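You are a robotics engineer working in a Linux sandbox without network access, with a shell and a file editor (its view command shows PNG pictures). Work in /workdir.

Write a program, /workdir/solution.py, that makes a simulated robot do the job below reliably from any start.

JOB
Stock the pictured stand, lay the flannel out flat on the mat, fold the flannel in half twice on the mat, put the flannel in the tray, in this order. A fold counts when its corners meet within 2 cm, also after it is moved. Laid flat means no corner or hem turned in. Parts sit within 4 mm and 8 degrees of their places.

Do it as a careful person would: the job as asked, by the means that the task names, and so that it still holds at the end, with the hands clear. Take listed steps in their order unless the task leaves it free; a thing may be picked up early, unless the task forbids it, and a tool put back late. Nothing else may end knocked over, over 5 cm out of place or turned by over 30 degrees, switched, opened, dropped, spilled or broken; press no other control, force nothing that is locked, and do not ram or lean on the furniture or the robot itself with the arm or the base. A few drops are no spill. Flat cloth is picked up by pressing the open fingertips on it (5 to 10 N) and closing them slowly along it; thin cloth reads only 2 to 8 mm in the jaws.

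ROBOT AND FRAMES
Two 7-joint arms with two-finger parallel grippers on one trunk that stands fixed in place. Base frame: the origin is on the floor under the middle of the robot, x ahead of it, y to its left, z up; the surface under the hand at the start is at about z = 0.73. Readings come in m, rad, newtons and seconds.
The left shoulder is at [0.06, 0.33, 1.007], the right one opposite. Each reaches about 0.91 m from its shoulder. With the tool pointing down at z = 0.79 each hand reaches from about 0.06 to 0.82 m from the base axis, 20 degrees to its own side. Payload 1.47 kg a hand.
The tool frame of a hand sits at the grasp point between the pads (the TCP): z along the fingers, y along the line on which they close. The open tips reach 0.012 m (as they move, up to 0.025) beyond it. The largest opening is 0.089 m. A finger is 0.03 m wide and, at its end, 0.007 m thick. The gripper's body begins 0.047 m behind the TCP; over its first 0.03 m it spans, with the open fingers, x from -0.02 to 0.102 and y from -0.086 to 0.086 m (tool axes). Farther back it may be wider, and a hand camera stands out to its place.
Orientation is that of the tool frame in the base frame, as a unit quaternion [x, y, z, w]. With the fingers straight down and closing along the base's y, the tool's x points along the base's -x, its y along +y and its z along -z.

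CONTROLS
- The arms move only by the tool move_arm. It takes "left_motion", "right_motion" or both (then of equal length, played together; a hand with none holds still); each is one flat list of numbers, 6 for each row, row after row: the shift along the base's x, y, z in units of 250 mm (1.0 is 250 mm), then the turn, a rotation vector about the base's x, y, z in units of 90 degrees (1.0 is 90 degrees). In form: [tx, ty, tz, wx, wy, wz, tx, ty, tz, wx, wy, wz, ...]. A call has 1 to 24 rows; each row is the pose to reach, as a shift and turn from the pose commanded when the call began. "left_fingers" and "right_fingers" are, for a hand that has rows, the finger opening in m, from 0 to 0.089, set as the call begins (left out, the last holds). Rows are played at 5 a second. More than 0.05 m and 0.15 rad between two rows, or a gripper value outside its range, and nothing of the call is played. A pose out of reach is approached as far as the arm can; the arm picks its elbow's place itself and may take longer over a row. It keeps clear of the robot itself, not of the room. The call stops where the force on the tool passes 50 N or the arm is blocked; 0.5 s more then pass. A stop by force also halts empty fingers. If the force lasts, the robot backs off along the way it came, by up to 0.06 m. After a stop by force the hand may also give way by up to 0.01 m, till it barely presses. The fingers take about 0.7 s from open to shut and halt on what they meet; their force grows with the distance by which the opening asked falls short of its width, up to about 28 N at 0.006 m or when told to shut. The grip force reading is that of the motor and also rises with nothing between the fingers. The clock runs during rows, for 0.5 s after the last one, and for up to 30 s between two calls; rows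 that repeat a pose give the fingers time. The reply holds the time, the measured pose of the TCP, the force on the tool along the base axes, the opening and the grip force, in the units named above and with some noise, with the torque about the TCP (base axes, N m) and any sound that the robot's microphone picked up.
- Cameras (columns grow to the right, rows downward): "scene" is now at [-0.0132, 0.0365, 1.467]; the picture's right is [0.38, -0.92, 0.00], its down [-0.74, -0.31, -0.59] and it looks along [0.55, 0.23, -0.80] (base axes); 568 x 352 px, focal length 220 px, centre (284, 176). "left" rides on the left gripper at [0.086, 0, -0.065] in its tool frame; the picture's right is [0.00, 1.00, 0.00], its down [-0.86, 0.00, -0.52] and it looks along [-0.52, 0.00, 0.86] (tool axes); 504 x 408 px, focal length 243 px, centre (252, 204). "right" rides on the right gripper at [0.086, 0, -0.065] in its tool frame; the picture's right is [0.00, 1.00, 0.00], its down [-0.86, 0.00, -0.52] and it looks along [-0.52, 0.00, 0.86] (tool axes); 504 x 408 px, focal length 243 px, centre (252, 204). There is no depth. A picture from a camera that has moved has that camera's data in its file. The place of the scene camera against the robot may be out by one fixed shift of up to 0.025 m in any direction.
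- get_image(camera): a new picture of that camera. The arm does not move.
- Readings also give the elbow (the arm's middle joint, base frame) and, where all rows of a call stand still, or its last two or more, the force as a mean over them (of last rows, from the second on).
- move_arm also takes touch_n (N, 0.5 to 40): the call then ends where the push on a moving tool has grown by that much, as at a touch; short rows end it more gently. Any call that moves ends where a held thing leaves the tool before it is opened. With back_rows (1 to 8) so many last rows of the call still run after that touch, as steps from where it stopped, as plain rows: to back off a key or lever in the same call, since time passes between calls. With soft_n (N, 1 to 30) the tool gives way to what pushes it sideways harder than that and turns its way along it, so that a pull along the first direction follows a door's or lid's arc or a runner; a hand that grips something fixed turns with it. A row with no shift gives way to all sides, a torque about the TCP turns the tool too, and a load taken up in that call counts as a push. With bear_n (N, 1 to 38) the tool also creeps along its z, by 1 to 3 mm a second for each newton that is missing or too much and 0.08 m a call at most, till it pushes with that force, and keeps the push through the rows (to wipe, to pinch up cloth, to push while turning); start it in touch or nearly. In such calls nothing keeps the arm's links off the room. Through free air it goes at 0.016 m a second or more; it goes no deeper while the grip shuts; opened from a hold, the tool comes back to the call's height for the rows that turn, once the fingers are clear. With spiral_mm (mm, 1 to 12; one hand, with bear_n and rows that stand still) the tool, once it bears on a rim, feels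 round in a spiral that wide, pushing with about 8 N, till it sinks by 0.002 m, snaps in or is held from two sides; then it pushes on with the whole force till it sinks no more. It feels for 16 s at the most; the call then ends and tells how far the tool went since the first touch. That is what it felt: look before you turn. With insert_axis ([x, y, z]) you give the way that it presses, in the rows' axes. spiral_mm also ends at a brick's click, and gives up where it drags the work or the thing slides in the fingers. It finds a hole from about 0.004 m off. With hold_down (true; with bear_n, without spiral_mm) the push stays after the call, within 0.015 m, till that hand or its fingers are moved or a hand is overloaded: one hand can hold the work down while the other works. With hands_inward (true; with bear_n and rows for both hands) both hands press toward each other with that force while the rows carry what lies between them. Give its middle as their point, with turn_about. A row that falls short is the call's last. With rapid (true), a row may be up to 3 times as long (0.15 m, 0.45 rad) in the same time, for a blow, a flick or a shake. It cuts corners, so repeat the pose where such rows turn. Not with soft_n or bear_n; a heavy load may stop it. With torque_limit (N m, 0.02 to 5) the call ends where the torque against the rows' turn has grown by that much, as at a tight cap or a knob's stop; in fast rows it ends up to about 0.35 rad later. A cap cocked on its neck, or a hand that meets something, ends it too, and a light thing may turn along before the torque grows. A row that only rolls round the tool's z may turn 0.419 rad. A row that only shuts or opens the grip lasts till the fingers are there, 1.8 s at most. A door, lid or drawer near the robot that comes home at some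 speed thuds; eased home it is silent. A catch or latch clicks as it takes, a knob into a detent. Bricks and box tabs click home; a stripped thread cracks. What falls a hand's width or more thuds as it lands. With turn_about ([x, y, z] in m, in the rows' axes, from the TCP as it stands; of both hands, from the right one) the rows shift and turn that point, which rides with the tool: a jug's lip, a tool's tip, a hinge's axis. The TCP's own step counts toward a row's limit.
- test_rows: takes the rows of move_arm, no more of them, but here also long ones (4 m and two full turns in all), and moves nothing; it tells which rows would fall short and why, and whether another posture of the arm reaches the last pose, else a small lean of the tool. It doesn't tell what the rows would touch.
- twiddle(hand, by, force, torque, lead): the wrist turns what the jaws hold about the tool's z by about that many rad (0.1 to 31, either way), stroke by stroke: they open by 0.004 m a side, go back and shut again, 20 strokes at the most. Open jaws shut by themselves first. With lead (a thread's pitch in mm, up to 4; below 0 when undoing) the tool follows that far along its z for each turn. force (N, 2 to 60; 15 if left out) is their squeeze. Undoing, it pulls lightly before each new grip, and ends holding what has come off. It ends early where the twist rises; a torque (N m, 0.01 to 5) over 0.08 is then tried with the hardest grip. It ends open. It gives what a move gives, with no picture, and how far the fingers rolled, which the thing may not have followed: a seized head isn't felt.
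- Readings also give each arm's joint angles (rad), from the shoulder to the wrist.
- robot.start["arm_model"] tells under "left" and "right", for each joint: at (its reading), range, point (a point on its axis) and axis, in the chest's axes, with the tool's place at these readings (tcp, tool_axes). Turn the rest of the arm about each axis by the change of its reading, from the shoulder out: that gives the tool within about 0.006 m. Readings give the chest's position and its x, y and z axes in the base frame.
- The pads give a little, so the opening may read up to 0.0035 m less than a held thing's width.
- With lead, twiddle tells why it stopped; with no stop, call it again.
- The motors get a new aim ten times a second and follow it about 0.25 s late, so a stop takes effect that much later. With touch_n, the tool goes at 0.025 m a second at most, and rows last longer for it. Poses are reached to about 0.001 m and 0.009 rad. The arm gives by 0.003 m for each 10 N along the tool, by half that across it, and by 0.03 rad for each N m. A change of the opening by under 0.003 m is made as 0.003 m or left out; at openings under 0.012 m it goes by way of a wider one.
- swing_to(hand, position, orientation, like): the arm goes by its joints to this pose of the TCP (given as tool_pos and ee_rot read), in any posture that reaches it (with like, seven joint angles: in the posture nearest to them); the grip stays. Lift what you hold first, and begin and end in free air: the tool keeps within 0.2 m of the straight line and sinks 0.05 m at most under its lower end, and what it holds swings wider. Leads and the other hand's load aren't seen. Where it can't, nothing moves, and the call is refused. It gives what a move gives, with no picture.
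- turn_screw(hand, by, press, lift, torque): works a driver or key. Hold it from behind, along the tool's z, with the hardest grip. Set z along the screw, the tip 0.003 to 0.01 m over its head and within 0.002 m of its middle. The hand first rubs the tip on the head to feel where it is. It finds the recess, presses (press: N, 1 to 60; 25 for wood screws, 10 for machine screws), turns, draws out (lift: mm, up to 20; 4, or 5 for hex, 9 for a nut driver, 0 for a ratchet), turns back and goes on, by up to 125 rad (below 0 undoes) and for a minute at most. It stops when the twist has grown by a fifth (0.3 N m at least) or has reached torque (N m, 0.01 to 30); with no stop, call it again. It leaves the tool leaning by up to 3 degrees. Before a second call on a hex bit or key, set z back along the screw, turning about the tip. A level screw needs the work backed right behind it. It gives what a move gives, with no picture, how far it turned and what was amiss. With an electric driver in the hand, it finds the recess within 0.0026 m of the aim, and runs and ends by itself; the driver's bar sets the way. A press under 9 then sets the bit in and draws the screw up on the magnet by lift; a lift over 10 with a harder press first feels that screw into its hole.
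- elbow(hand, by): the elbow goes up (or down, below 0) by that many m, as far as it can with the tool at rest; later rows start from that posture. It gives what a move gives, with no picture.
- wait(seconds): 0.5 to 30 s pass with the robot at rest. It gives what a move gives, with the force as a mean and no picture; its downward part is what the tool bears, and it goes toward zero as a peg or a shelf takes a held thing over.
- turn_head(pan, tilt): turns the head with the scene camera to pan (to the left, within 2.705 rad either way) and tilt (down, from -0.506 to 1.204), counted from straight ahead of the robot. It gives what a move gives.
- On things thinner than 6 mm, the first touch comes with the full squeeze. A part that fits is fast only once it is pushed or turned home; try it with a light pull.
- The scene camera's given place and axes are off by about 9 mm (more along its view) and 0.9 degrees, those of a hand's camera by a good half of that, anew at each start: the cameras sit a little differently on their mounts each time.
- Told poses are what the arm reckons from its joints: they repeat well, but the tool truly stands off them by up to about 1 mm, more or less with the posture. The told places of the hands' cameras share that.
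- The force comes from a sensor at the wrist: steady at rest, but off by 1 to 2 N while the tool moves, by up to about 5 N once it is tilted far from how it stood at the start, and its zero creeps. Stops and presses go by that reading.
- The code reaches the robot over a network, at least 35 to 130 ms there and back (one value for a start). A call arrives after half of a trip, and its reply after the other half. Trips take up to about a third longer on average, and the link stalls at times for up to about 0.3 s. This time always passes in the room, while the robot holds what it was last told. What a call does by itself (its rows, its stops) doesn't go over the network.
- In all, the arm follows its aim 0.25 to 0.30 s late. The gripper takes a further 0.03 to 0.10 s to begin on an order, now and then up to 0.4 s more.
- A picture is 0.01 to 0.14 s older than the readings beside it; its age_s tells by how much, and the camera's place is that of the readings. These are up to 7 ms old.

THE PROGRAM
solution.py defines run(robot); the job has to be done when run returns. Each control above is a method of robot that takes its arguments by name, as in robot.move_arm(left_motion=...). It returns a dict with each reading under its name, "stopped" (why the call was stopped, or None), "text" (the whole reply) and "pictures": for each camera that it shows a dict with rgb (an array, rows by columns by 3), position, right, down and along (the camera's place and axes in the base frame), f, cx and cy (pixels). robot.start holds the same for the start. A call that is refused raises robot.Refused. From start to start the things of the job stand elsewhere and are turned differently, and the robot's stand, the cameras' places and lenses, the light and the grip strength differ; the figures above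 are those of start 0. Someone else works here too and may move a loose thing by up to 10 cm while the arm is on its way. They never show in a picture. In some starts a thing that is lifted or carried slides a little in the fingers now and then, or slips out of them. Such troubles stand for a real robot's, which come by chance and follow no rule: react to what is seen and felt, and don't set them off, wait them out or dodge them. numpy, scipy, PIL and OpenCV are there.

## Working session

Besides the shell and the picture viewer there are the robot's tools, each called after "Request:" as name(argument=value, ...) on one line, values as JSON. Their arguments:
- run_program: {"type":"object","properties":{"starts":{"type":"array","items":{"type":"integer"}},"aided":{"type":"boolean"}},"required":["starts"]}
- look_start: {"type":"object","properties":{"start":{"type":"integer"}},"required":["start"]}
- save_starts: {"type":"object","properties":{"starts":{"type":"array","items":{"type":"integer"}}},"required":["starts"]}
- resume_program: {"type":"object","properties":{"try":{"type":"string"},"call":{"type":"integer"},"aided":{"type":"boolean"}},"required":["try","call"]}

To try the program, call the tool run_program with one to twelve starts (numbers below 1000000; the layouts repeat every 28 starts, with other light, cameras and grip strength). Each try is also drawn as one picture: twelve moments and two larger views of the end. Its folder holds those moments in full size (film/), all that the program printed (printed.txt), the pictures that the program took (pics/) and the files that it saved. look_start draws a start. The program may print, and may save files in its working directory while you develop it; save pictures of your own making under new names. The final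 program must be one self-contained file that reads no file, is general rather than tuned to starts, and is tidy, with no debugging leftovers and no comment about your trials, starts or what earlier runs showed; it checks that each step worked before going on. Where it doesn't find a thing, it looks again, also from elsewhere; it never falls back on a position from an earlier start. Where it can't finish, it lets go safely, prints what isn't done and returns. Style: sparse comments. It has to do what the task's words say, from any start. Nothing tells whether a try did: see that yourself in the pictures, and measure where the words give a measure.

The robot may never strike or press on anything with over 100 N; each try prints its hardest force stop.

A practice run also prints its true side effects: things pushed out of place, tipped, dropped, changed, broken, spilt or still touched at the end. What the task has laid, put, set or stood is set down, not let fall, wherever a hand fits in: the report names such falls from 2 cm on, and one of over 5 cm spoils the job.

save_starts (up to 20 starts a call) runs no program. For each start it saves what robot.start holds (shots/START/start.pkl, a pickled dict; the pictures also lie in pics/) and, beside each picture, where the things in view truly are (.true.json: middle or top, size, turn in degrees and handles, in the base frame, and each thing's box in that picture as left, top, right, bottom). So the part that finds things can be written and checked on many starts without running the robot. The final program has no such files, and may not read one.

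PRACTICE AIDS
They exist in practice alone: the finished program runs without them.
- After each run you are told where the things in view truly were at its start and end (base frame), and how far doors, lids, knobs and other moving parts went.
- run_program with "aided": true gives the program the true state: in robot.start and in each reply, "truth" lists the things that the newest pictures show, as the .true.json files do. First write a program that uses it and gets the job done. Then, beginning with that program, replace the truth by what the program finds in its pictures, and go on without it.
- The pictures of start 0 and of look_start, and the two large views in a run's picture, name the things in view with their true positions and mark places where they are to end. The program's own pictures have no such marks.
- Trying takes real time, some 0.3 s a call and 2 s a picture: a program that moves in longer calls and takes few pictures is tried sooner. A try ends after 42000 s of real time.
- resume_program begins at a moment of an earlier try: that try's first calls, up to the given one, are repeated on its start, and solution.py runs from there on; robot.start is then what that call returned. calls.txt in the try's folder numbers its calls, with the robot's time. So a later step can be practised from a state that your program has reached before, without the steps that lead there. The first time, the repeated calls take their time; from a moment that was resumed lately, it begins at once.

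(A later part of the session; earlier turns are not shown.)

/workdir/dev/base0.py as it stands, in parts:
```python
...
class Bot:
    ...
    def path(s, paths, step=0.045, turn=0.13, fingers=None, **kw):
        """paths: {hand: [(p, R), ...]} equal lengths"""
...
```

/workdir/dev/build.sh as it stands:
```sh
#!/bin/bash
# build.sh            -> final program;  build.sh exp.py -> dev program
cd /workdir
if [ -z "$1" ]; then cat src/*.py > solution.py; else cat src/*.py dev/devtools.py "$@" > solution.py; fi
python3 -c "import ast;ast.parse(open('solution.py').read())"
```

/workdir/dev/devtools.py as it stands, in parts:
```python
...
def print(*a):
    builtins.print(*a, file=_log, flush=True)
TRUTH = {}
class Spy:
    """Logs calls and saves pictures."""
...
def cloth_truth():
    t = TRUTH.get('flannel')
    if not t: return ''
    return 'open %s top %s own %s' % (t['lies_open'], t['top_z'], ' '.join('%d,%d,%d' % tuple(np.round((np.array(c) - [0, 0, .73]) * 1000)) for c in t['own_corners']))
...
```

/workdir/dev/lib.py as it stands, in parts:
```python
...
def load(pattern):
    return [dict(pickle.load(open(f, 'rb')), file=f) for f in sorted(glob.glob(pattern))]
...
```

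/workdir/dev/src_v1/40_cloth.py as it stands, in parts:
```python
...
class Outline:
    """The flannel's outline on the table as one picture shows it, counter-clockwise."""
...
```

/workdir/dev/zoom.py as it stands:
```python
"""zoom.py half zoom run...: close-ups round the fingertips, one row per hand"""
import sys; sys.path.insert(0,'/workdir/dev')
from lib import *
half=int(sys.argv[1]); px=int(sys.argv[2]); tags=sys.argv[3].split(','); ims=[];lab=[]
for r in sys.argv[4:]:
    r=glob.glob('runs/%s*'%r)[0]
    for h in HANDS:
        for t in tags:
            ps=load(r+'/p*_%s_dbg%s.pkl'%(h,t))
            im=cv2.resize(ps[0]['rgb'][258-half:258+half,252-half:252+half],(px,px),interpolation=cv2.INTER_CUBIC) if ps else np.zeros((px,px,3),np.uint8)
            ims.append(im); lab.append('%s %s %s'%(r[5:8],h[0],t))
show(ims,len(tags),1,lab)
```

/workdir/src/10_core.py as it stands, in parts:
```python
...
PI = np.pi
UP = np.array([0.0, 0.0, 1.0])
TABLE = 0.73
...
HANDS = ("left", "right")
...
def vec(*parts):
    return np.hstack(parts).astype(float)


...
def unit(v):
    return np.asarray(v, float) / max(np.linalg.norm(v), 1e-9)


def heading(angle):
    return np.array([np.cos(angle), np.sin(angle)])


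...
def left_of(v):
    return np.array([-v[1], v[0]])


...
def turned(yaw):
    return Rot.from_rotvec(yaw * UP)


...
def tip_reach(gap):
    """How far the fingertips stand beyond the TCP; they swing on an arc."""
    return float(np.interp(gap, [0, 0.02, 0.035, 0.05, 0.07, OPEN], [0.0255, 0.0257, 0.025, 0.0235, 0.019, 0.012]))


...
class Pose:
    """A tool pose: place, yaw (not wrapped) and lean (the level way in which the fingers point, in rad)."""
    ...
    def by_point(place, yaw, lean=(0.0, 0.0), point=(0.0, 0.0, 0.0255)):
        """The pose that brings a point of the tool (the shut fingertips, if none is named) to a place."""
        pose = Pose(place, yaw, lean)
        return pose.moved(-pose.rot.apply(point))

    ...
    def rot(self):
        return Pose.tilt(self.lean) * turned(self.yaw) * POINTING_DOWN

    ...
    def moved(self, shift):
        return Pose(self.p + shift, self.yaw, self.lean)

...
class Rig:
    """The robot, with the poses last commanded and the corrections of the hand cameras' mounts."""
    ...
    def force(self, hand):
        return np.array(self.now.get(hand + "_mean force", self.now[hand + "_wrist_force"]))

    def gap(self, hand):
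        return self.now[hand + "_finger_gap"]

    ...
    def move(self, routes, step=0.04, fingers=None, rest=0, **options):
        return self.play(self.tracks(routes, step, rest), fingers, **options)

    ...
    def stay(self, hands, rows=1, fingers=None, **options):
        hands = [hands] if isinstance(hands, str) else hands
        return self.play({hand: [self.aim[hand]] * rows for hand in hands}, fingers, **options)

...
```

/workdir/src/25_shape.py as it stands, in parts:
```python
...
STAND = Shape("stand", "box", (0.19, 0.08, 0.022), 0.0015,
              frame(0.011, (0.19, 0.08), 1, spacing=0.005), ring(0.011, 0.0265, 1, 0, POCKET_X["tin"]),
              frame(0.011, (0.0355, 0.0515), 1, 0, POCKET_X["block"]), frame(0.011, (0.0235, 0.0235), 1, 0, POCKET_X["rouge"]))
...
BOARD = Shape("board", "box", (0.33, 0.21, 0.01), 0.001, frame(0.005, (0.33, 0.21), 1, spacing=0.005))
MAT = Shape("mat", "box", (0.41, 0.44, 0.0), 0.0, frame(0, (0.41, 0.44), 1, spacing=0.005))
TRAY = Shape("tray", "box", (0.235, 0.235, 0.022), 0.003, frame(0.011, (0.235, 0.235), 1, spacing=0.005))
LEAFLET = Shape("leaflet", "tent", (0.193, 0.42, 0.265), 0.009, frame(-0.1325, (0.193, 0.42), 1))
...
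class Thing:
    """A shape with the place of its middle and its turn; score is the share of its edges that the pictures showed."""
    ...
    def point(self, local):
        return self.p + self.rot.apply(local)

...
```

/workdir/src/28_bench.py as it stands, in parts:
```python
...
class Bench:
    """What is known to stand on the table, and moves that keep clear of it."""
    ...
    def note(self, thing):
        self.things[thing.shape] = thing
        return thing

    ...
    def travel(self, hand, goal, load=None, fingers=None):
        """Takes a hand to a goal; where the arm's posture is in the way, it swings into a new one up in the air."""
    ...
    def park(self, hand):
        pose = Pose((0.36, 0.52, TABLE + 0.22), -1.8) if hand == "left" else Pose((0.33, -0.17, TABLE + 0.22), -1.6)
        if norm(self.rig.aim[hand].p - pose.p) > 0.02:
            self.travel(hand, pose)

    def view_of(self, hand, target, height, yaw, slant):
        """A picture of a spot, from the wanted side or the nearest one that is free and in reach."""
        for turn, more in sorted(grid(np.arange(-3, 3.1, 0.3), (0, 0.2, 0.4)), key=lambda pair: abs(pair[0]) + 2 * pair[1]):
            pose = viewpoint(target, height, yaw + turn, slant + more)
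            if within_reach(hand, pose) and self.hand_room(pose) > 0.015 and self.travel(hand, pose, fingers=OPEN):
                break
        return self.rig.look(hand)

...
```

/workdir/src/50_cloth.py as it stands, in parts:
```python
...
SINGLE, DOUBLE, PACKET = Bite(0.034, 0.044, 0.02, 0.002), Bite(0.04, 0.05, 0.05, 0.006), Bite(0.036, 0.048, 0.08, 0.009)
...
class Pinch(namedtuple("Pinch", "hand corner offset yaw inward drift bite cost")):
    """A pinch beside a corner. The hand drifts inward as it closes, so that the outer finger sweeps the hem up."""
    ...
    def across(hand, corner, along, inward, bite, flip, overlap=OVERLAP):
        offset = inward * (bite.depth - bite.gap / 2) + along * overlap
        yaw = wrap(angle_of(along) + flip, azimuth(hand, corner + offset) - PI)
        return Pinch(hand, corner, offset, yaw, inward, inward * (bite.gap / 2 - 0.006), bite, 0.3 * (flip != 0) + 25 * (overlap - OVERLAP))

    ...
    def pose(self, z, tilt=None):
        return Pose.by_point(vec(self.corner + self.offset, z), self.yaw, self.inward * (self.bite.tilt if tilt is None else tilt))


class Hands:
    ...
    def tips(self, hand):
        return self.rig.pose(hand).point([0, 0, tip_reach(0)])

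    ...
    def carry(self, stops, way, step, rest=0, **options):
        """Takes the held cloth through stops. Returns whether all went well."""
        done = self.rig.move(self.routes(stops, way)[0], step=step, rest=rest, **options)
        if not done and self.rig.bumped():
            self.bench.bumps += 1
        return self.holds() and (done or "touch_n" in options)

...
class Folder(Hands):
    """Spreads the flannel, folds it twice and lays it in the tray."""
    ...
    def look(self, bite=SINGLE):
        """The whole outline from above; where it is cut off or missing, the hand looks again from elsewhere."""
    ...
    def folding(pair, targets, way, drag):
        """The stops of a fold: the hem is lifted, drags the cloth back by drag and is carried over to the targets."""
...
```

```bash
cd /workdir && sed -n '135,170p' runs/019_start7/trace.txt | cut -c1-260; sed -n '60,140p' src/25_shape.py
```

```text
135 take<<genexpr><take_both get_image right 
136 press<take<<genexpr> move_arm t=232.4 {} | r [0.2817, 0.1447, 0.7616] F[0.2, -0.42, 0.27] g0.0441/0.0 J[1.6, 0.5, -0.5, 2.0, 0.4, 0.6, -2.3] 
137 press<take<<genexpr> move_arm t=234.1 {'bear_n': 6} | r [0.2822, 0.1467, 0.7542] F[-0.57, -0.75, 2.9] g0.0447/1.3 J[1.6, 0.6, -0.4, 2.0, 0.4, 0.6, -2.3] 
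138 take<<genexpr><take_both move_arm t=235.4 {'right_fingers': 0.036, 'bear_n': 6} | r [0.2829, 0.1496, 0.7549] F[-1.0, -2.2, 7.6] g0.0363/1.1 J[1.6, 0.6, -0.4, 2.0, 0.4, 0.6, -2.3] 
139 take<<genexpr><take_both move_arm t=236.8 {'right_fingers': 0.027999999999999997, 'bear_n': 6} | r [0.2831, 0.1538, 0.7555] F[-0.3, -1.5, 7.2] g0.0273/0.5 J[1.6, 0.6, -0.4, 2.0, 0.4, 0.6, -2.3] 
140 take<<genexpr><take_both move_arm t=238.2 {'right_fingers': 0.019999999999999997, 'bear_n': 6} | r [0.283, 0.158, 0.7556] F[-0.2, -1.2, 6.1] g0.0208/0.0 J[1.6, 0.6, -0.4, 2.0, 0.4, 0.6, -2.3] 
141 take<<genexpr><take_both move_arm t=239.7 {'right_fingers': 0.012, 'bear_n': 6} | r [0.2832, 0.1629, 0.7557] F[0.3, -0.5, 6.7] g0.0107/0.0 J[1.5, 0.6, -0.4, 2.0, 0.4, 0.6, -2.3] 
142 take<<genexpr><take_both move_arm t=245.5 {'right_fingers': 0.0} | r [0.2829, 0.1632, 0.7561] F[-0.29, 0.01, 6.4] g0.0027/8.5 J[1.6, 0.6, -0.4, 2.0, 0.4, 0.6, -2.3] 
143 take<<genexpr><take_both move_arm t=246.9 {} | r [0.2821, 0.162, 0.7622] F[0.1, -0.3, 0.4] g0.0027/8.3 J[1.6, 0.6, -0.4, 1.9, 0.4, 0.7, -2.2] 
144 can_play<travel<take test_rows  ['every row is in reach']
145 travel<take<<genexpr> move_arm t=251.1 {'left_fingers': 0.044} | l [0.5935, 0.1458, 0.8152] F[0.61, -0.18, -0.22] g0.0441/0.0 J[-0.2, 0.6, 0.6, 1.8, -0.4, 0.9, 0.6] 
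146 take<<genexpr><take_both get_image left 
147 press<take<<genexpr> move_arm t=253.2 {} | l [0.5838, 0.1401, 0.7625] F[0.35, -0.2, 0.07] g0.0441/0.0 J[-0.1, 0.7, 0.5, 1.8, -0.5, 0.8, 0.7] 
148 press<take<<genexpr> move_arm t=254.8 {'bear_n': 6} | l [0.5847, 0.14, 0.754] F[-0.05, 0.0, 2.24] g0.0443/1.2 J[-0.1, 0.7, 0.5, 1.8, -0.5, 0.8, 0.7] 
149 press<take<<genexpr> move_arm t=256.4 {'bear_n': 6} | l [0.5847, 0.14, 0.7539] F[-0.41, 0.24, 6.26] g0.0443/0.7 J[-0.1, 0.7, 0.5, 1.8, -0.5, 0.8, 0.7] 
150 take<<genexpr><take_both move_arm t=257.8 {'left_fingers': 0.036, 'bear_n': 6} | l [0.585, 0.1436, 0.7542] F[-0.1, 0.0, 6.1] g0.0367/0.1 J[-0.1, 0.7, 0.5, 1.8, -0.5, 0.8, 0.7] 
151 take<<genexpr><take_both move_arm t=259.2 {'left_fingers': 0.027999999999999997, 'bear_n': 6} | l [0.5855, 0.1473, 0.7549] F[-0.2, 0.4, 7.7] g0.0273/1.1 J[-0.1, 0.7, 0.5, 1.8, -0.5, 0.8, 0.6] 
152 take<<genexpr><take_both move_arm t=260.6 {'left_fingers': 0.019999999999999997, 'bear_n': 6} | l [0.5858, 0.1516, 0.7555] F[0.3, -0.4, 6.5] g0.0176/0.0 J[-0.1, 0.7, 0.5, 1.9, -0.5, 0.7, 0.6] 
153 take<<genexpr><take_both move_arm t=262.0 {'left_fingers': 0.012, 'bear_n': 6} | l [0.5859, 0.1552, 0.7552] F[0.7, -0.7, 6.1] g0.0092/0.1 J[-0.1, 0.7, 0.5, 1.9, -0.5, 0.7, 0.6] 
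154 take<<genexpr><take_both move_arm t=267.9 {'left_fingers': 0.0} | l [0.5858, 0.1558, 0.7553] F[1.05, 0.24, 6.2] g0.0027/10.7 J[-0.1, 0.7, 0.5, 1.9, -0.5, 0.7, 0.6] 
155 take<<genexpr><take_both move_arm t=269.3 {} | l [0.5836, 0.1573, 0.7609] F[0.2, -0.2, 0.3] g0.0027/10.4 J[-0.2, 0.6, 0.5, 1.9, -0.5, 0.8, 0.6] 
156 carry<fold<first_fold move_arm t=273.8 {} | l [0.5918, 0.1849, 0.8352] F[-2.41, 0.26, 0.14] g0.0027/11.3 J[-0.3, 0.5, 0.6, 1.9, -0.3, 0.9, 0.5] | r [0.2796, 0.1905, 0.8358] F[2.49, 0.09, 0.17] g0.0027/8.8 J[1.6, 0.5, -0.5, 1.8, 0.3, 0.9, -2.1] 
157 fold<first_fold<run get_image left 
158 fold<first_fold<run get_image right 
159 carry<fold<first_fold move_arm t=277.0 {} | l [0.5845, 0.2679, 0.7649] F[0.31, 0.04, -0.01] g0.0027/11.4 J[-0.3, 0.6, 0.5, 2.0, -0.4, 0.7, 0.4] | r [0.2807, 0.277, 0.764] F[0.08, -0.29, 0.2] g0.0027/7.9 J[1.5, 0.9, -0.4, 1.4, 0.4, 0.9, -2.1] 
160 dbgover<debug_look<fold get_image left 
161 dbgover<debug_look<fold get_image right 
162 release<fold<first_fold move_arm t=278.6 {'left_fingers': 0.028, 'right_fingers': 0.028} | l [0.5845, 0.268, 0.765] F[0.14, 0.01, 0.08] g0.0275/0.0 J[-0.3, 0.6, 0.5, 2.0, -0.4, 0.7, 0.4] | r [0.2808, 0.2769, 0.7641] F[0.0, -0.25, 0.29] g0.0279/0.1 J[1.5, 0
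163 carry<release<fold move_arm t=281.3 {} | l [0.5838, 0.3181, 0.7635] F[0.3, 0.0, 0.0] g0.0275/0.0 J[-0.5, 0.6, 0.5, 2.0, -0.4, 0.7, 0.3] | r [0.2801, 0.3265, 0.764] F[0.0, -0.2, 0.3] g0.0279/0.2 J[1.4, 1.1, -0.3, 1.0, 0.3, 1.1, -2.0] 
164 carry<release<fold move_arm t=282.7 {} | l [0.5838, 0.3183, 0.8137] F[0.1, 0.2, -0.2] g0.0275/0.0 J[-0.5, 0.4, 0.6, 2.0, -0.3, 0.8, 0.2] | r [0.2799, 0.3275, 0.8139] F[0.0, -0.3, 0.2] g0.0279/0.1 J[1.4, 1.0, -0.4, 1.0, 0.4, 1.2, -2.0] 
165 can_play<travel<park test_rows  ['every row is in reach']
166 travel<park<run move_arm t=286.9 {} | r [0.33, -0.1701, 0.9495] F[-0.04, -0.77, 0.27] g0.0279/0.0 J[1.3, -0.7, -0.7, 2.6, -0.5, 1.2, -0.6] 
167 can_play<travel<view_of test_rows  ['every row is in reach']
168 travel<view_of<run move_arm t=291.6 {'left_fingers': 0.089} | l [0.4333, 0.189, 1.0105] F[-0.14, -0.27, 0.1] g0.0884/0.1 J[-0.3, -0.3, 0.7, 2.1, 0.0, 1.3, 1.9] 
169 view_of<run get_image left 
170 can_play<travel<park test_rows  ['every row is in reach']
    def axis(self):
        return self.rot.apply(UP)

    @property
    def tilt(self):
        return np.arccos(np.clip(self.axis[2], -1, 1))

    @property
    def level(self):
        return np.abs(self.rot.as_matrix()[2]).max() > 0.99999

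    @property
    def yaw(self):
        return angle_of(self.rot.apply([1, 0, 0]))

    def point(self, local):
        return self.p + self.rot.apply(local)

    def local(self, points):
        return self.rot.apply(points - self.p, inverse=True)

    def inside(self, other):
        """This thing in the frame of a pose or of another thing."""
        return Thing(self.shape, other.rot.apply(self.p - other.p, inverse=True), other.rot.inv() * self.rot, self.score)

    def carried_by(self, other):
        return Thing(self.shape, other.point(self.p), other.rot * self.rot, self.score)

    def hull(self):
        if self.shape.form == "disc":
            return self.point([vec(heading(a), z) * self.shape.size / 2 for a in np.arange(16) * PI / 8 for z in (-1, 1)])
        return self.point(grid(np.linspace(-1, 1, 9 if self.shape is STAND else 3), (-1, 0, 1), (-1, 1)) * self.shape.size / 2)

    def distance(self, points):
        """How far points are from the surface; below 0 inside."""
        local, half = self.local(points), self.shape.size / 2
        over = np.abs(local) - half
        if self.shape.form == "disc":
            over = np.column_stack([norm(local[:, :2]) - half[0], over[:, 2]])
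        elif self.shape.form == "tent":
            over[:, 0] += (local[:, 2] + half[2]) * half[0] / (2 * half[2])
        return norm(np.maximum(over, 0)) + np.minimum(over.max(1), 0)

    def inset(self, places):
        """How far places lie inside the outline of a level box; below 0 outside."""
        places = np.atleast_2d(places)[:, :2]
        return np.min(self.shape.size[:2] / 2 - np.abs(self.local(np.insert(places, 2, self.p[2], 1))[:, :2]), 1)

    def edges_in(self, view):
        """The points of the edges that a view shows, their pixels and the ways across them in the picture."""
        turn, edges = self.rot.as_matrix().T, self.shape.edges
        sight = turn @ (view.eye - self.p) - edges[:, :3]
        front = np.column_stack([np.sum(sight * edges[:, k:k + 3], 1) > 0 for k in (6, 9)])
        keep = np.where(edges[:, 12] > 0, front[:, 0] != front[:, 1], front.any(1))
        edges, sight = edges[keep], sight[keep]
        out = np.cross(edges[:, 3:6], sight)
        out *= (np.sign(np.sum(out * (edges[:, 6:9] + edges[:, 9:12]), 1)) / (norm(out) + 1e-9))[:, None]
        points = self.p + (edges[:, :3] + edges[:, 12:] * out) @ turn
        pixels = view.project(points)
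        along = view.project(points + 1e-4 * edges[:, 3:6] @ turn) - pixels
        keep = view.shows(pixels)
        return points[keep], pixels[keep], (along[:, ::-1] * [1, -1] / (norm(along)[:, None] + 1e-12))[keep]


# ---------------------------------------------------------------- finding them by their edges

LOOSE = np.diag([1e3] * 3 + [10] * 3)
LEVEL = np.diag([1e3, 1e3, 1e10, 1e8, 1e8, 10])
RESTING = np.diag([1e3, 1e3, 1e6, 1e8, 1e8, 10])


def nearest_edges(view, pixels, across, span):
    """How far off the likeliest edge lies across each pixel, and how clear it is (0 to 1)."""
    steps = np.arange(-span - 1, span + 1.1, 0.5)
    profile = sample(view.smooth, pixels[:, None] + across[:, None] * steps[:, None])
    slope = norm(profile[:, 2:] - profile[:, :-2]) / profile.mean((1, 2))[:, None]
    clear = slope / (slope + 0.1)
    crests = (slope[:, 1:-1] >= slope[:, 2:]) & (slope[:, 1:-1] >= slope[:, :-2])
    best = np.argmax(crests * clear[:, 1:-1] * np.exp(-0.7 * (steps[2:-2] / span) ** 2), 1)
    rows = np.arange(len(best))
    before, top, after = (slope[rows, best + k] for k in range(3))
```

```bash
cd /workdir && cp -r src dev/src_v2 && cat > dev/lab.py <<'EOF'

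import re, glob
RUN = int(os.path.basename(os.getcwd())[:3])
def lab(robot, source):
    rig = Rig(Spy(robot)); bench = Bench(rig)
    t = open('/workdir/runs/%s/log.txt' % source).read()
    for h, x in zip(HANDS, re.findall(r"array\((\[[^]]*\])\)", t[t.index('wall'):].split('\n')[0])): rig.mount[h] = np.array(eval(x))
    T = {}
    for f in sorted(glob.glob('/workdir/runs/%s/p*.pkl' % source)): T.update(pickle.load(open(f, 'rb'))['truth'])
    def th(shape, t, dy=0): return Thing(shape, np.array(t.get('centre', t.get('top')), float), turned(np.radians(t['yaw'] + dy)))
    bench.note(th(MAT, T['mat'], 90)); bench.note(th(TRAY, T['tray'])); bench.note(th(LEAFLET, T['leaflet'], 90))
    bench.note(th(BOARD, T['polishing board'], 90)); bench.note(th(STAND, T['polishing stand']))
    bench.wall = bench[MAT].p[1] + 0.6
    print('wall', 0.6, rig.mount)
    return rig, bench
def corners(): return np.array(TRUTH['flannel']['own_corners'])
def snap(rig, tag, hands=HANDS):
    def call():
        for h in hands: rig.look(h)
    call.__code__ = call.__code__.replace(co_name='dbg' + tag)
    call()
    out = []
    for h in hands:
        q = rig.pose(h); tips = q.point([0, 0, tip_reach(rig.gap(h))])
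        out.append('%s %s F%.1f Mx%.2f g%.1f' % (h[0], np.round((tips - TABLE * UP) * 1000, 1), rig.force(h)[2], q.rot.inv().apply(rig.now[h + '_moment'])[0], rig.gap(h) * 1000))
    print('%-7s' % tag, 't%.0f' % rig.now['t'], ' | '.join(out), cloth_truth()[10:])
def shift(rig, v, hands=HANDS, **o):
    return rig.move({h: [rig.aim[h].moved(np.asarray(v, float))] for h in hands}, **o)
EOF
cat > dev/exp_l1.py <<'EOF'

def run(robot):
    rig, bench = lab(robot, '019_start7'); f = Folder(bench)
    c = corners()[:, :2]      # 0 far right, 1 near right, 2 near left, 3 far left
    way = unit(c[3] + c[2] - c[0] - c[1]); al = unit(c[1] - c[0]); W = vec(way, 0)
    bite = SINGLE
    pair = {'left': Pinch.across('left', c[0], al, way, bite, 0), 'right': Pinch.across('right', c[1], -al, way, bite, 0)}
    for h in HANDS[::-1]: bench.travel(h, pair[h].pose(TABLE + .03), fingers=bite.gap)
    rig.move({h: [pair[h].pose(TABLE + .004)] for h in HANDS}, step=.012, rest=2); snap(rig, 'free')
    rig.stay(HANDS, 7, bear_n=6); snap(rig, 'press')
    for k, opening in enumerate(np.linspace(bite.gap, .012, 5)[1:]):
        rig.move({h: [rig.aim[h].moved(vec(pair[h].drift / 4, 0))] for h in HANDS}, fingers=opening, bear_n=6); snap(rig, 'close%d' % k)
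    rig.stay(HANDS, 1, fingers=0); snap(rig, 'shut')
    f.holding = dict(pair)
    stops = f.folding(pair, {'left': c[3], 'right': c[2]}, way, 0)
    f.carry({h: s[:-4] for h, s in stops.items()}, way, .025, rest=1); snap(rig, 'high')
    f.carry({h: s[-4:-1] for h, s in stops.items()}, way, .015, rest=2); snap(rig, 'over')
    rig.stay(HANDS, 3, fingers=.014); snap(rig, 'open1')
    rig.stay(HANDS, 3, fingers=.028); snap(rig, 'open2')
    shift(rig, .004 * UP, fingers=.06, rest=3); snap(rig, 'open3')
    shift(rig, .05 * UP, rest=2, step=.02); snap(rig, 'up')
    rig.stay(HANDS, 15, fingers=0); snap(rig, 'later')
    # a sweep with shut fingers, high and then low
    for z in (.014, .007):
        ends = {h: stops[h][-2].place for h in HANDS}
        rig.move({h: [Pose.by_point(vec(ends[h] - .03 * way, TABLE + up), pair[h].yaw) for up in (.05, z)] for h in HANDS}, step=.02, rest=1)
        shift(rig, .04 * W, step=.008, rest=1); snap(rig, 'mid%d' % (z * 1000))
        shift(rig, .04 * W, step=.008, rest=1)
        shift(rig, .04 * UP, step=.02, rest=1); snap(rig, 'swept%d' % (z * 1000))
    # pressing the corners flat
    cc = corners()[:, :2]
    rig.move({h: [Pose.by_point(vec(cc[k] + s * al * .012 - way * a, TABLE + up), pair[h].yaw) for a, up in ((.012, .04), (.012, .02), (.002, .006))] for h, k, s in (('left', 0, 1), ('right', 1, -1))}, step=.01, rest=1)
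    rig.stay(HANDS, 9, bear_n=6); snap(rig, 'iron')
    shift(rig, .05 * UP, rest=2, step=.02); snap(rig, 'ironed')
EOF
dev/build.sh dev/lab.py dev/exp_l1.py
```

```text
(no output)
```

Request:
resume_program(try="019_start7", call=130, aided=true)

```text
start 7: the program ran to its end; ended at 266 s after 69 calls; force stops 0; side effects: none; picture: runs/020_start7/film.png
truly, at the start (base frame, m): polishing stand middle [0.51, 0.739, 0.751], turned 68.0 degrees; wax tin middle [0.3, 0.522, 0.753], turned -128.0 degrees; buffing block middle [0.368, 0.649, 0.759], turned 68.0 degrees; rouge bar middle [0.317, 0.787, 0.741], turned -180.0 degrees; wax tin lid middle [0.258, 0.658, 0.745], turned -88.0 degrees; flannel middle [0.499, 0.251, 0.748], its own corners [[0.364, 0.293, 0.731], [0.414, 0.239, 0.731], [0.568, 0.157, 0.731], [0.56, 0.377, 0.731]], 32% lying open; mat top [0.45, 0.295, 0.73], turned -90.0 degrees; cloth tray top [0.398, -0.06, 0.734], turned -72.0 degrees; polishing board middle [0.425, 0.64, 0.735], turned -90.0 degrees; tray middle [0.398, -0.06, 0.741], turned -72.0 degrees
truly, at the end (base frame, m): polishing stand middle [0.51, 0.739, 0.751], turned 68.0 degrees; wax tin middle [0.3, 0.522, 0.753], turned -128.0 degrees; buffing block middle [0.368, 0.649, 0.759], turned 68.0 degrees; rouge bar middle [0.317, 0.787, 0.741], turned -180.0 degrees; wax tin lid middle [0.258, 0.658, 0.745], turned -88.0 degrees; flannel middle [0.428, 0.384, 0.733], its own corners [[0.593, 0.417, 0.739], [0.269, 0.416, 0.738], [0.266, 0.476, 0.734], [0.6, 0.452, 0.736]], 50% lying open; mat top [0.45, 0.295, 0.73], turned -90.0 degrees; leaflet middle [0.782, 0.401, 0.863], turned -94.0 degrees; polishing board middle [0.425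, 0.64, 0.735], turned -90.0 degrees
```

```bash
cd /workdir; cat runs/020_start7/log.txt | cut -c1-220; python3 dev/zoom.py 70 230 press,close0,close1,close2,close3,shut,high,over 020; cp view/a.png view/b.png;  python3 dev/zoom.py 90 230 open1,open2,open3,up,later,mid14,swept14,mid7 020; python3 -c "
from PIL import Image
a=Image.open('view/b.png');b=Image.open('view/a.png');c=Image.new('RGB',(a.width,a.height+b.height));c.paste(a,(0,0));c.paste(b,(0,a.height));c.save('view/a.png')"
```

```text
wall 0.6 {'left': array([ 0.0007,  0.0063, -0.0017,  0.0035,  0.0019, -0.0011]), 'right': array([-0.0024, -0.0012,  0.0015, -0.0044,  0.0077, -0.0088])}
free    t226 l [588.3 144.    5.8] F-0.1 Mx-0.00 g44.3 | r [278.5 150.3   5.8] F0.2 Mx-0.07 g44.1 top 0.743 own 601,132,1 266,138,1 267,469,11 595,461,13
press   t228 l [589.3 143.8  -0.4] F4.0 Mx0.16 g44.7 | r [278.8 152.4   0.2] F4.0 Mx-0.06 g44.3 top 0.743 own 601,132,1 266,137,1 267,469,11 595,461,13
close0  t230 l [590.3 147.3  -0.7] F6.0 Mx0.07 g35.9 | r [279.  156.6   0.2] F7.4 Mx-0.10 g35.9 top 0.743 own 601,130,1 266,142,2 268,469,11 595,461,13
close1  t231 l [590.4 152.2  -0.4] F7.1 Mx0.13 g25.6 | r [279.1 160.9   0.1] F7.2 Mx-0.16 g26.5 top 0.745 own 599,140,1 274,148,9 268,468,10 596,460,12
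close2  t232 l [590.6 155.   -0.4] F6.7 Mx0.07 g18.1 | r [278.7 163.8   0.4] F6.6 Mx-0.05 g16.8 top 0.747 own 599,147,1 277,156,11 269,468,10 596,459,12
close3  t234 l [590.7 159.2  -0.5] F6.7 Mx0.03 g8.4 | r [279.  168.6   0.8] F7.3 Mx-0.11 g13.2 top 0.748 own 599,156,1 277,162,11 270,467,11 597,458,12
shut    t236 l [590.8 159.3  -0. ] F6.7 Mx0.10 g2.3 | r [279.  168.9   0.8] F6.8 Mx-0.12 g10.5 top 0.748 own 599,159,1 277,163,11 271,467,11 598,456,12
high    t240 l [581.3 352.5  75.7] F0.1 Mx0.07 g2.3 | r [279.1 357.5  77.6] F0.4 Mx-0.06 g7.6 top 0.828 own 590,352,77 277,353,89 270,469,10 598,453,12
over    t243 l [583.6 430.6   9.1] F0.1 Mx0.02 g2.3 | r [279.2 439.2  17.7] F0.2 Mx-0.05 g7.6 op 0.766 own 592,430,10 277,431,26 267,476,7 600,452,6
open1   t244 l [583.6 430.6   8.9] F0.1 Mx-0.01 g13.7 | r [279.1 439.2  17.6] F0.3 Mx-0.03 g14.1 op 0.764 own 593,424,9 277,429,25 267,476,7 599,452,7
open2   t246 l [583.6 430.6   9.2] F0.1 Mx-0.01 g27.5 | r [279.1 439.   17.9] F0.3 Mx-0.03 g27.9 op 0.763 own 593,417,9 275,423,32 267,476,6 600,452,6
open3   t248 l [583.2 430.7  17.6] F0.0 Mx-0.00 g59.6 | r [278.8 437.3  25.9] F0.3 Mx-0.03 g60.1 op 0.749 own 593,417,9 269,416,8 266,476,4 600,452,6
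up      t250 l [583.5 430.   66.4] F0.3 Mx-0.01 g59.6 | r [278.7 437.   75.6] F0.6 Mx-0.01 g60.1 op 0.749 own 593,417,9 269,416,8 266,476,4 600,452,6
later   t254 l [583.4 429.7  63.1] F0.2 Mx-0.02 g0.0 | r [279.1 438.8  71.5] F0.4 Mx-0.03 g0.0 op 0.749 own 593,417,9 269,416,8 266,476,4 600,452,6
!! 47 ['run'] ['right hand out of reach, approached as far as the arm can: row 3 (row 3: the arm is stretched; short by 0.008 m and 0.14 rad)']
!! 48 ['shift', 'run'] ['right hand out of reach, approached as far as the arm can: row 1 (row 1: the arm is stretched; short by 0.006 m and 0.0 rad)']
mid14   t256 l [583.  415.2  52.6] F0.0 Mx0.01 g0.0 | r [278.8 426.2  61.3] F0.0 Mx-0.04 g0.0 op 0.749 own 593,417,9 269,416,8 266,476,4 600,452,6
!! 51 ['shift', 'run'] ['right hand out of reach, approached as far as the arm can: row 1 (row 1: the arm is stretched; short by 0.007 m and 0.0 rad)']
swept14 t258 l [583.6 422.   93.3] F0.0 Mx-0.02 g0.0 | r [277.5 424.2 101.5] F0.5 Mx0.03 g0.0 op 0.749 own 593,417,9 269,416,8 266,476,4 600,452,6
!! 55 ['run'] ['right hand out of reach, approached as far as the arm can: row 1 (row 1: the arm is stretched; short by 0.017 m and 0.087 rad)', 'stopped in row 1 (left hand): the arm was blocked (arm near the othe
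!! 56 ['shift', 'run'] ['right hand out of reach, approached as far as the arm can: row 1 (row 1: the arm is stretched; short by 0.006 m and 0.0 rad)', 'stopped in row 2 (left hand): the arm was blocked (arm near the oth
mid7    t260 l [583.5 421.8  92.9] F0.1 Mx0.07 g0.0 | r [277.8 424.3 101.1] F0.5 Mx-0.02 g0.0 op 0.749 own 593,417,9 269,416,8 266,476,4 600,452,6
!! 59 ['shift', 'run'] ['right hand out of reach, approached as far as the arm can: row 1 (row 1: the arm is stretched; short by 0.006 m and 0.0 rad)', 'stopped in row 2 (left hand): the arm was blocked (arm near the oth
!! 60 ['shift', 'run'] ['right hand out of reach, approached as far as the arm can: row 3 (row 3: the arm is stretched; short by 0.014 m and 0.0 rad)']
swept7  t262 l [583.1 422.3 133. ] F0.4 Mx-0.02 g0.0 | r [277.  422.5 127.7] F0.5 Mx-0.01 g0.0 op 0.749 own 593,417,9 269,416,8 266,476,4 600,452,6
!! 63 ['run'] ['right hand out of reach, approached as far as the arm can: row 1 (row 1: the arm is stretched; short by 0.006 m and 0.017 rad)']
!! 64 ['run'] ['right hand out of reach, approached as far as the arm can: row 5 (row 5: the arm is stretched; short by 0.0 m and 0.0 rad)']
iron    t265 l [582.7 420.3 110.1] F0.3 Mx0.01 g0.0 | r [277.7 423.1 113.2] F0.4 Mx-0.03 g0.0 op 0.749 own 593,417,9 269,416,8 266,476,4 600,452,6
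!! 67 ['shift', 'run'] ['right hand out of reach, approached as far as the arm can: row 1 (row 1: the arm is stretched; short by 0.009 m and 0.0 rad)']
ironed  t266 l [583.3 420.8 127.2] F0.3 Mx-0.01 g0.0 | r [276.9 422.3 121.2] F0.5 Mx-0.07 g0.0 op 0.749 own 593,417,9 269,416,8 266,476,4 600,452,6
```

View /workdir/view/a.png

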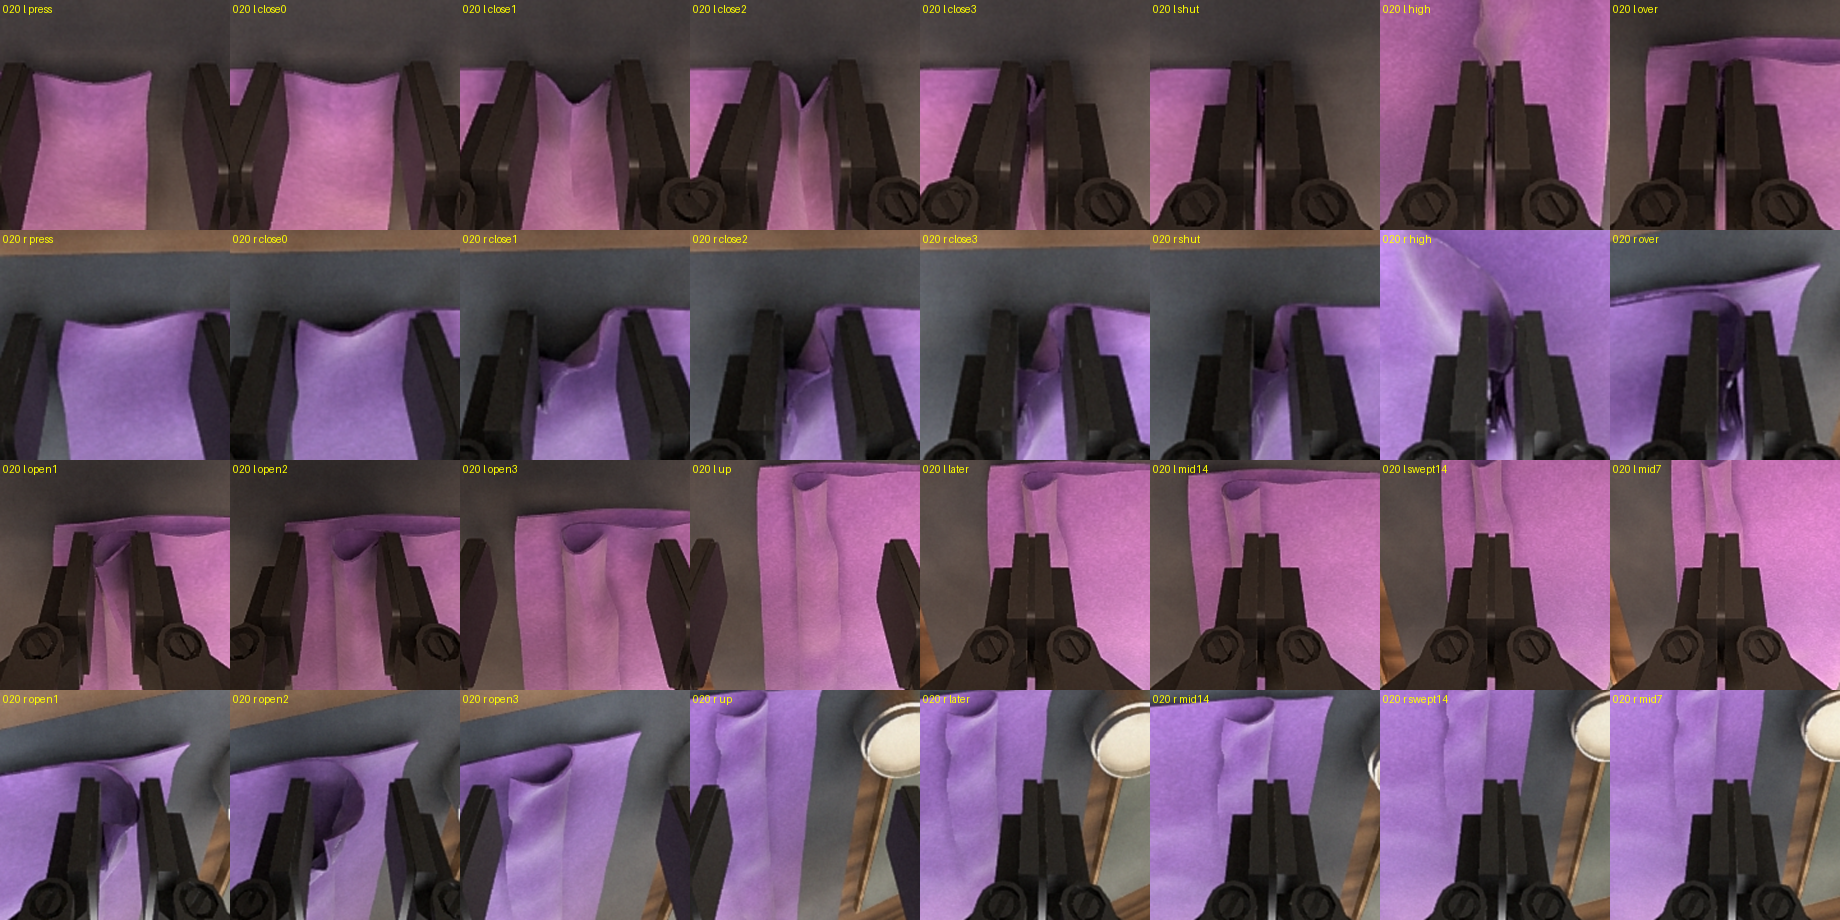

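```bash
cd /workdir
cat > dev/exp_l2.py <<'EOF'

def close(f, pair, tag, watch=False):
    rig, bench, hands = f.rig, f.bench, sorted(pair); bite = pair[hands[0]].bite
    for h in hands[::-1]: bench.travel(h, pair[h].pose(TABLE + .035), fingers=bite.gap)
    rig.move({h: [pair[h].pose(TABLE + bite.top + .002)] for h in hands}, step=.012, rest=1)
    rig.stay(hands, 8, bear_n=6); snap(rig, tag + 'press', hands)
    for k, opening in enumerate(np.linspace(bite.gap, .012, 5)[1:]):
        rig.move({h: [rig.aim[h].moved(vec(pair[h].drift / 4, 0))] for h in hands}, fingers=opening, bear_n=6)
        if watch and k in (1, 2): snap(rig, tag + 'close%d' % k, hands)
    rig.stay(hands, 1, fingers=0); snap(rig, tag + 'shut', hands)
    f.holding = dict(pair)

def smooth(f, way, back, widest, height, tag, force=3, steps=5):
    rig = f.rig; hands = sorted(f.holding)
    anchors = {h: f.tips(h)[:2] - back * way for h in hands}; yaws = {h: rig.aim[h].yaw for h in hands}
    def pose(h, gap, z):
        side = -np.sign(left_of(heading(yaws[h])) @ way)
        return Pose.by_point(vec(anchors[h], z), yaws[h], way * min(.2, height / (gap + .007)), (0, side * (gap / 2 + .0035), tip_reach(gap)))
    def level(h, gap):
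        side = -np.sign(left_of(heading(yaws[h])) @ way)
        return rig.aim[h].point((0, side * (gap / 2 + .0035), tip_reach(gap)))[2]
    rig.stay(hands, 2, fingers=.028); f.holding = {}
    shift(rig, .03 * UP, hands, step=.015)
    rig.move({h: [pose(h, .012, TABLE + z) for z in (.04, height)] for h in hands}, step=.02, fingers=.012, rest=1)
    rig.stay(hands, 7, bear_n=force); snap(rig, tag + 'pin', hands)
    gaps = np.linspace(.012, widest, steps + 1)
    for k, (a, b) in enumerate(zip(gaps, gaps[1:])):
        rig.move({h: [pose(h, b, level(h, a))] for h in hands}, fingers=b, bear_n=force)
        if k in (1, 2, steps - 1): snap(rig, tag + 'sm%d' % min(k, 3), hands)
    shift(rig, .05 * UP, hands, step=.02, rest=1); snap(rig, tag + 'up', hands)

def fold(f, c, t, bite, drag, overlaps, tag, watch=False):
    way = unit(t[0] + t[1] - c[0] - c[1]); al = unit(c[1] - c[0])
    pair = {'left': Pinch.across('left', c[0], al, way, bite, 0, overlaps[0]), 'right': Pinch.across('right', c[1], -al, way, bite, 0, overlaps[1])}
    close(f, pair, tag, watch)
    ends = {'left': t[0] - drag * way, 'right': t[1] - drag * way}
    f.carry({h: s[:-4] for h, s in f.folding(pair, ends, way, drag).items()}, way, .025, rest=2); snap(f.rig, tag + 'high')
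    return pair, way, al

def land(f, pair, way, al, t, tag):
    ends = dict(zip(HANDS, t))
    excess = ((pair["right"].corner - pair["left"].corner) - (ends["right"] - ends["left"])) @ al
    ends = {h: ends[h] - s * al * excess / 2 for h, s in zip(HANDS, (1, -1))}
    f.carry({h: s[-4:-1] for h, s in f.folding(pair, ends, way, 0).items()}, way, .015, rest=2); snap(f.rig, tag + 'over')

def iron(f, places, way, tag):
    rig = f.rig
    rig.move({h: [Pose.by_point(vec(p - way * a, TABLE + up), rig.aim[h].yaw) for a, up in ((.02, .04), (.02, .02), (.008, .006))] for h, p in places.items()}, step=.012, rest=1, fingers=0)
    rig.stay(HANDS, 9, bear_n=6); snap(rig, tag + 'iron')
    shift(rig, .05 * UP, rest=2, step=.02); snap(rig, tag + 'ironed')

def run(robot):
    rig, bench = lab(robot, '019_start7'); f = Folder(bench)
    o1, o2, d2, t2, ir = {21: ((.012, .012), (.012, .012), .036, .02, True), 22: ((.045, .045), (.028, .012), .036, .02, False)}[RUN]
    c = corners()[:, :2]      # 0 far right, 1 near right, 2 near left, 3 far left
    pair, way, al = fold(f, c[[0, 1]], c[[3, 2]], SINGLE, .17, o1, 'a')
    land(f, pair, way, al, corners()[[3, 2], :2], 'a')
    smooth(f, way, .045, .072, .005, 'a')
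    if ir: iron(f, {'left': corners()[0, :2] + .012 * al, 'right': corners()[1, :2] - .012 * al}, way, 'a')
    c = corners()[:, :2]; bench.park('right')
    o = Outline(bench.view_of('left', (c[0] + c[1]) / 2 - .08 * way, .36, -PI / 2, .12), (c[0] + c[1]) / 2, .9, .004); b = o.box; print(o.size, b)
    bite = DOUBLE._replace(depth=d2, gap=d2 + .012, tilt=t2)
    pair, way, al = fold(f, b[[0, 1]], b[[3, 2]], bite, 0, o2, 'b', True)
    land(f, pair, way, al, b[[3, 2]] + corners()[3, :2] - c[3], 'b')
    smooth(f, way, .052, .084, .009, 'b')
EOF
dev/build.sh dev/lab.py dev/exp_l2.py
```

```text
(no output)
```

Request:
resume_program(try="019_start7", call=130, aided=true)

```text
start 7: the program ran to its end; ended at 329 s after 99 calls; force stops 0; side effects: none; picture: runs/021_start7/film.png
truly, at the start (base frame, m): polishing stand middle [0.51, 0.739, 0.751], turned 68.0 degrees; wax tin middle [0.3, 0.522, 0.753], turned -128.0 degrees; buffing block middle [0.368, 0.649, 0.759], turned 68.0 degrees; rouge bar middle [0.317, 0.787, 0.741], turned -180.0 degrees; wax tin lid middle [0.258, 0.658, 0.745], turned -88.0 degrees; flannel middle [0.499, 0.251, 0.748], its own corners [[0.364, 0.293, 0.731], [0.414, 0.239, 0.731], [0.568, 0.157, 0.731], [0.56, 0.377, 0.731]], 32% lying open; mat top [0.45, 0.295, 0.73], turned -90.0 degrees; cloth tray top [0.398, -0.06, 0.734], turned -72.0 degrees; polishing board middle [0.425, 0.64, 0.735], turned -90.0 degrees; tray middle [0.398, -0.06, 0.741], turned -72.0 degrees
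truly, at the end (base frame, m): polishing stand middle [0.51, 0.739, 0.751], turned 68.0 degrees; buffing block middle [0.368, 0.649, 0.759], turned 68.0 degrees; flannel middle [0.516, 0.224, 0.736], its own corners [[0.61, 0.297, 0.732], [0.613, 0.297, 0.732], [0.411, 0.203, 0.753], [0.611, 0.291, 0.731]], 26% lying open; mat top [0.45, 0.295, 0.73], turned -90.0 degrees; cloth tray top [0.395, -0.06, 0.734], turned -82.0 degrees; leaflet middle [0.782, 0.401, 0.863], turned -94.0 degrees; tray middle [0.395, -0.06, 0.741], turned -82.0 degrees; polishing board middle [0.425, 0.64, 0.735], turned -90.0 degrees
```

```bash
cd /workdir; cat runs/021_start7/log.txt | cut -c1-220; cat > dev/z2.sh <<'EOF'
#!/bin/bash
# z2.sh run half px tags1 tags2 ...: stacked close-ups
r=$1; h=$2; px=$3; shift 3; i=0
for t in "$@"; do python3 dev/zoom.py $h $px $t $r; cp view/a.png view/z$i.png; i=$((i+1)); done
python3 -c "
from PIL import Image
ims=[Image.open('view/z%d.png'%k) for k in range($i)];c=Image.new('RGB',(max(a.width for a in ims),sum(a.height for a in ims)));y=0
for a in ims: c.paste(a,(0,y)); y+=a.height
c.save('view/a.png')"
EOF
chmod +x dev/z2.sh; dev/z2.sh 021 95 200 ashut,aover,apin,asm1,asm2,asm3,aup,aironed bpress,bclose1,bclose2,bover,bpin,bsm1,bsm2,bup
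```

```text
wall 0.6 {'left': array([ 0.0007,  0.0063, -0.0017,  0.0035,  0.0019, -0.0011]), 'right': array([-0.0024, -0.0012,  0.0015, -0.0044,  0.0077, -0.0088])}
apress  t228 l [589.2 143.3  -0.4] F4.4 Mx0.17 g44.7 | r [278.3 151.8   0. ] F4.4 Mx-0.07 g44.3 top 0.743 own 601,132,1 266,137,1 267,469,11 595,461,13
ashut   t240 l [590.8 158.7   0.1] F6.1 Mx0.07 g2.7 | r [279.7 168.5   0.5] F6.1 Mx-0.14 g2.7 top 0.75 own 600,158,1 284,167,10 271,467,11 599,456,12
ahigh   t244 l [583.  182.8  75.2] F-0.1 Mx0.04 g2.7 | r [278.7 187.6  76.4] F0.3 Mx-0.05 g2.7 top 0.826 own 592,183,77 283,186,86 265,310,10 592,302,12
aover   t247 l [584.8 271.3   9.5] F0.0 Mx-0.00 g2.7 | r [273.5 280.3   9.4] F0.3 Mx-0.09 g2.7 top 0.759 own 594,271,11 278,279,19 262,314,7 594,302,8
apin    t254 l [585.2 235.3   3.5] F2.1 Mx0.02 g11.5 | r [274.3 245.6   4.6] F2.2 Mx-0.01 g11.5 top 0.743 own 594,305,11 271,305,13 261,315,1 596,302,4
asm1    t257 l [585.3 247.9   4.4] F2.8 Mx-0.04 g35.9 | r [273.9 256.8   5.1] F3.0 Mx0.03 g35.9 top 0.743 own 592,305,11 271,304,13 260,314,1 594,302,3
asm2    t258 l [585.2 254.    4. ] F2.6 Mx-0.04 g48.1 | r [274.4 262.2   4.8] F2.1 Mx0.02 g48.1 top 0.743 own 592,304,11 271,303,13 261,314,1 594,302,3
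asm3    t260 l [586.2 266.1   5. ] F1.7 Mx-0.03 g72.9 | r [274.5 274.7   5.4] F1.6 Mx0.03 g72.5 top 0.74 own 594,305,4 268,314,7 262,318,1 596,302,3
aup     t262 l [586.  266.4  54.4] F0.0 Mx0.04 g72.5 | r [275.1 274.4  54.7] F0.3 Mx-0.06 g72.5 top 0.742 own 593,305,10 270,311,11 262,318,1 595,302,3
airon   t266 l [582.2 297.    0.8] F4.5 Mx0.02 g0.0 | r [282.3 304.1   1.2] F4.5 Mx-0.02 g0.0 top 0.739 own 595,305,1 267,315,8 263,319,1 597,301,0
aironed t268 l [581.  296.8  47.3] F0.4 Mx0.03 g0.0 | r [281.8 302.8  46.6] F0.5 Mx-0.04 g0.0 top 0.742 own 594,306,7 267,314,11 262,319,1 596,301,2
[0.1706 0.3461] [[0.2571 0.3191]
 [0.2511 0.1486]
 [0.5971 0.1365]
 [0.6031 0.307 ]]
!! 59 ['close', 'fold'] ["left hand out of reach, approached as far as the arm can: row 2 (row 2: the arm would meet the robot's body; short by 0.007 m and 0.0 rad)"]
bpress  t294 l [268.9 307.4   7.1] F0.0 Mx0.00 g48.1 | r [263.9 161.    0.9] F0.7 Mx0.06 g47.7 top 0.742 own 594,306,7 267,314,11 262,319,1 596,301,2
bclose1 t298 l [278.1 306.6   5.7] F0.2 Mx0.03 g30.0 | r [273.3 161.3   0.5] F5.1 Mx0.11 g30.4 top 0.742 own 594,305,7 268,314,12 262,319,1 596,300,2
bclose2 t299 l [282.8 306.5   3. ] F0.3 Mx0.02 g19.9 | r [277.9 161.5   0.8] F6.2 Mx0.07 g20.8 op 0.742 own 594,305,7 276,313,8 267,320,1 596,300,2
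bshut   t306 l [290.3 304.8   4.6] F6.2 Mx0.02 g1.7 | r [283.1 162.4   0.9] F5.4 Mx0.03 g3.2 op 0.747 own 594,304,7 291,311,10 264,318,3 596,299,2
bhigh   t310 l [490.7 298.7  89.4] F0.2 Mx0.03 g1.7 | r [486.  149.7  86.2] F0.1 Mx-0.03 g2.1 top 0.829 own 594,303,7 491,305,96 362,197,6 597,298,2
bover   t313 l [571.8 293.1  12.9] F0.9 Mx0.01 g1.7 | r [565.9 147.1  13.2] F0.2 Mx-0.00 g2.1 top 0.769 own 603,300,5 573,299,20 412,198,20 604,295,4
bpin    t319 l [530.5 294.1   4.7] F1.2 Mx0.09 g11.5 | r [524.8 149.5   5.8] F1.6 Mx0.00 g11.5 top 0.768 own 605,300,4 553,296,27 411,200,23 606,294,3
bsm1    t322 l [542.6 293.9   7.5] F3.5 Mx0.15 g40.7 | r [537.3 148.1   8.3] F3.2 Mx-0.07 g40.7 top 0.768 own 603,300,7 586,297,21 409,199,22 604,294,5
bsm2    t324 l [550.2 294.1   7.9] F1.6 Mx0.03 g54.8 | r [544.9 146.9   8.2] F2.7 Mx-0.06 g55.2 top 0.768 own 602,300,7 592,281,5 411,200,22 604,295,3
bsm3    t327 l [565.3 293.2   7.7] F2.8 Mx0.12 g84.4 | r [559.1 147.7   8.6] F3.0 Mx-0.15 g84.0 top 0.767 own 610,297,2 613,297,2 412,203,24 611,291,1
bup     t329 l [565.1 293.1  56.8] F0.1 Mx0.00 g84.0 | r [559.5 147.7  58.3] F0.0 Mx0.01 g83.6 top 0.766 own 610,297,2 613,297,2 411,203,23 611,291,1
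```

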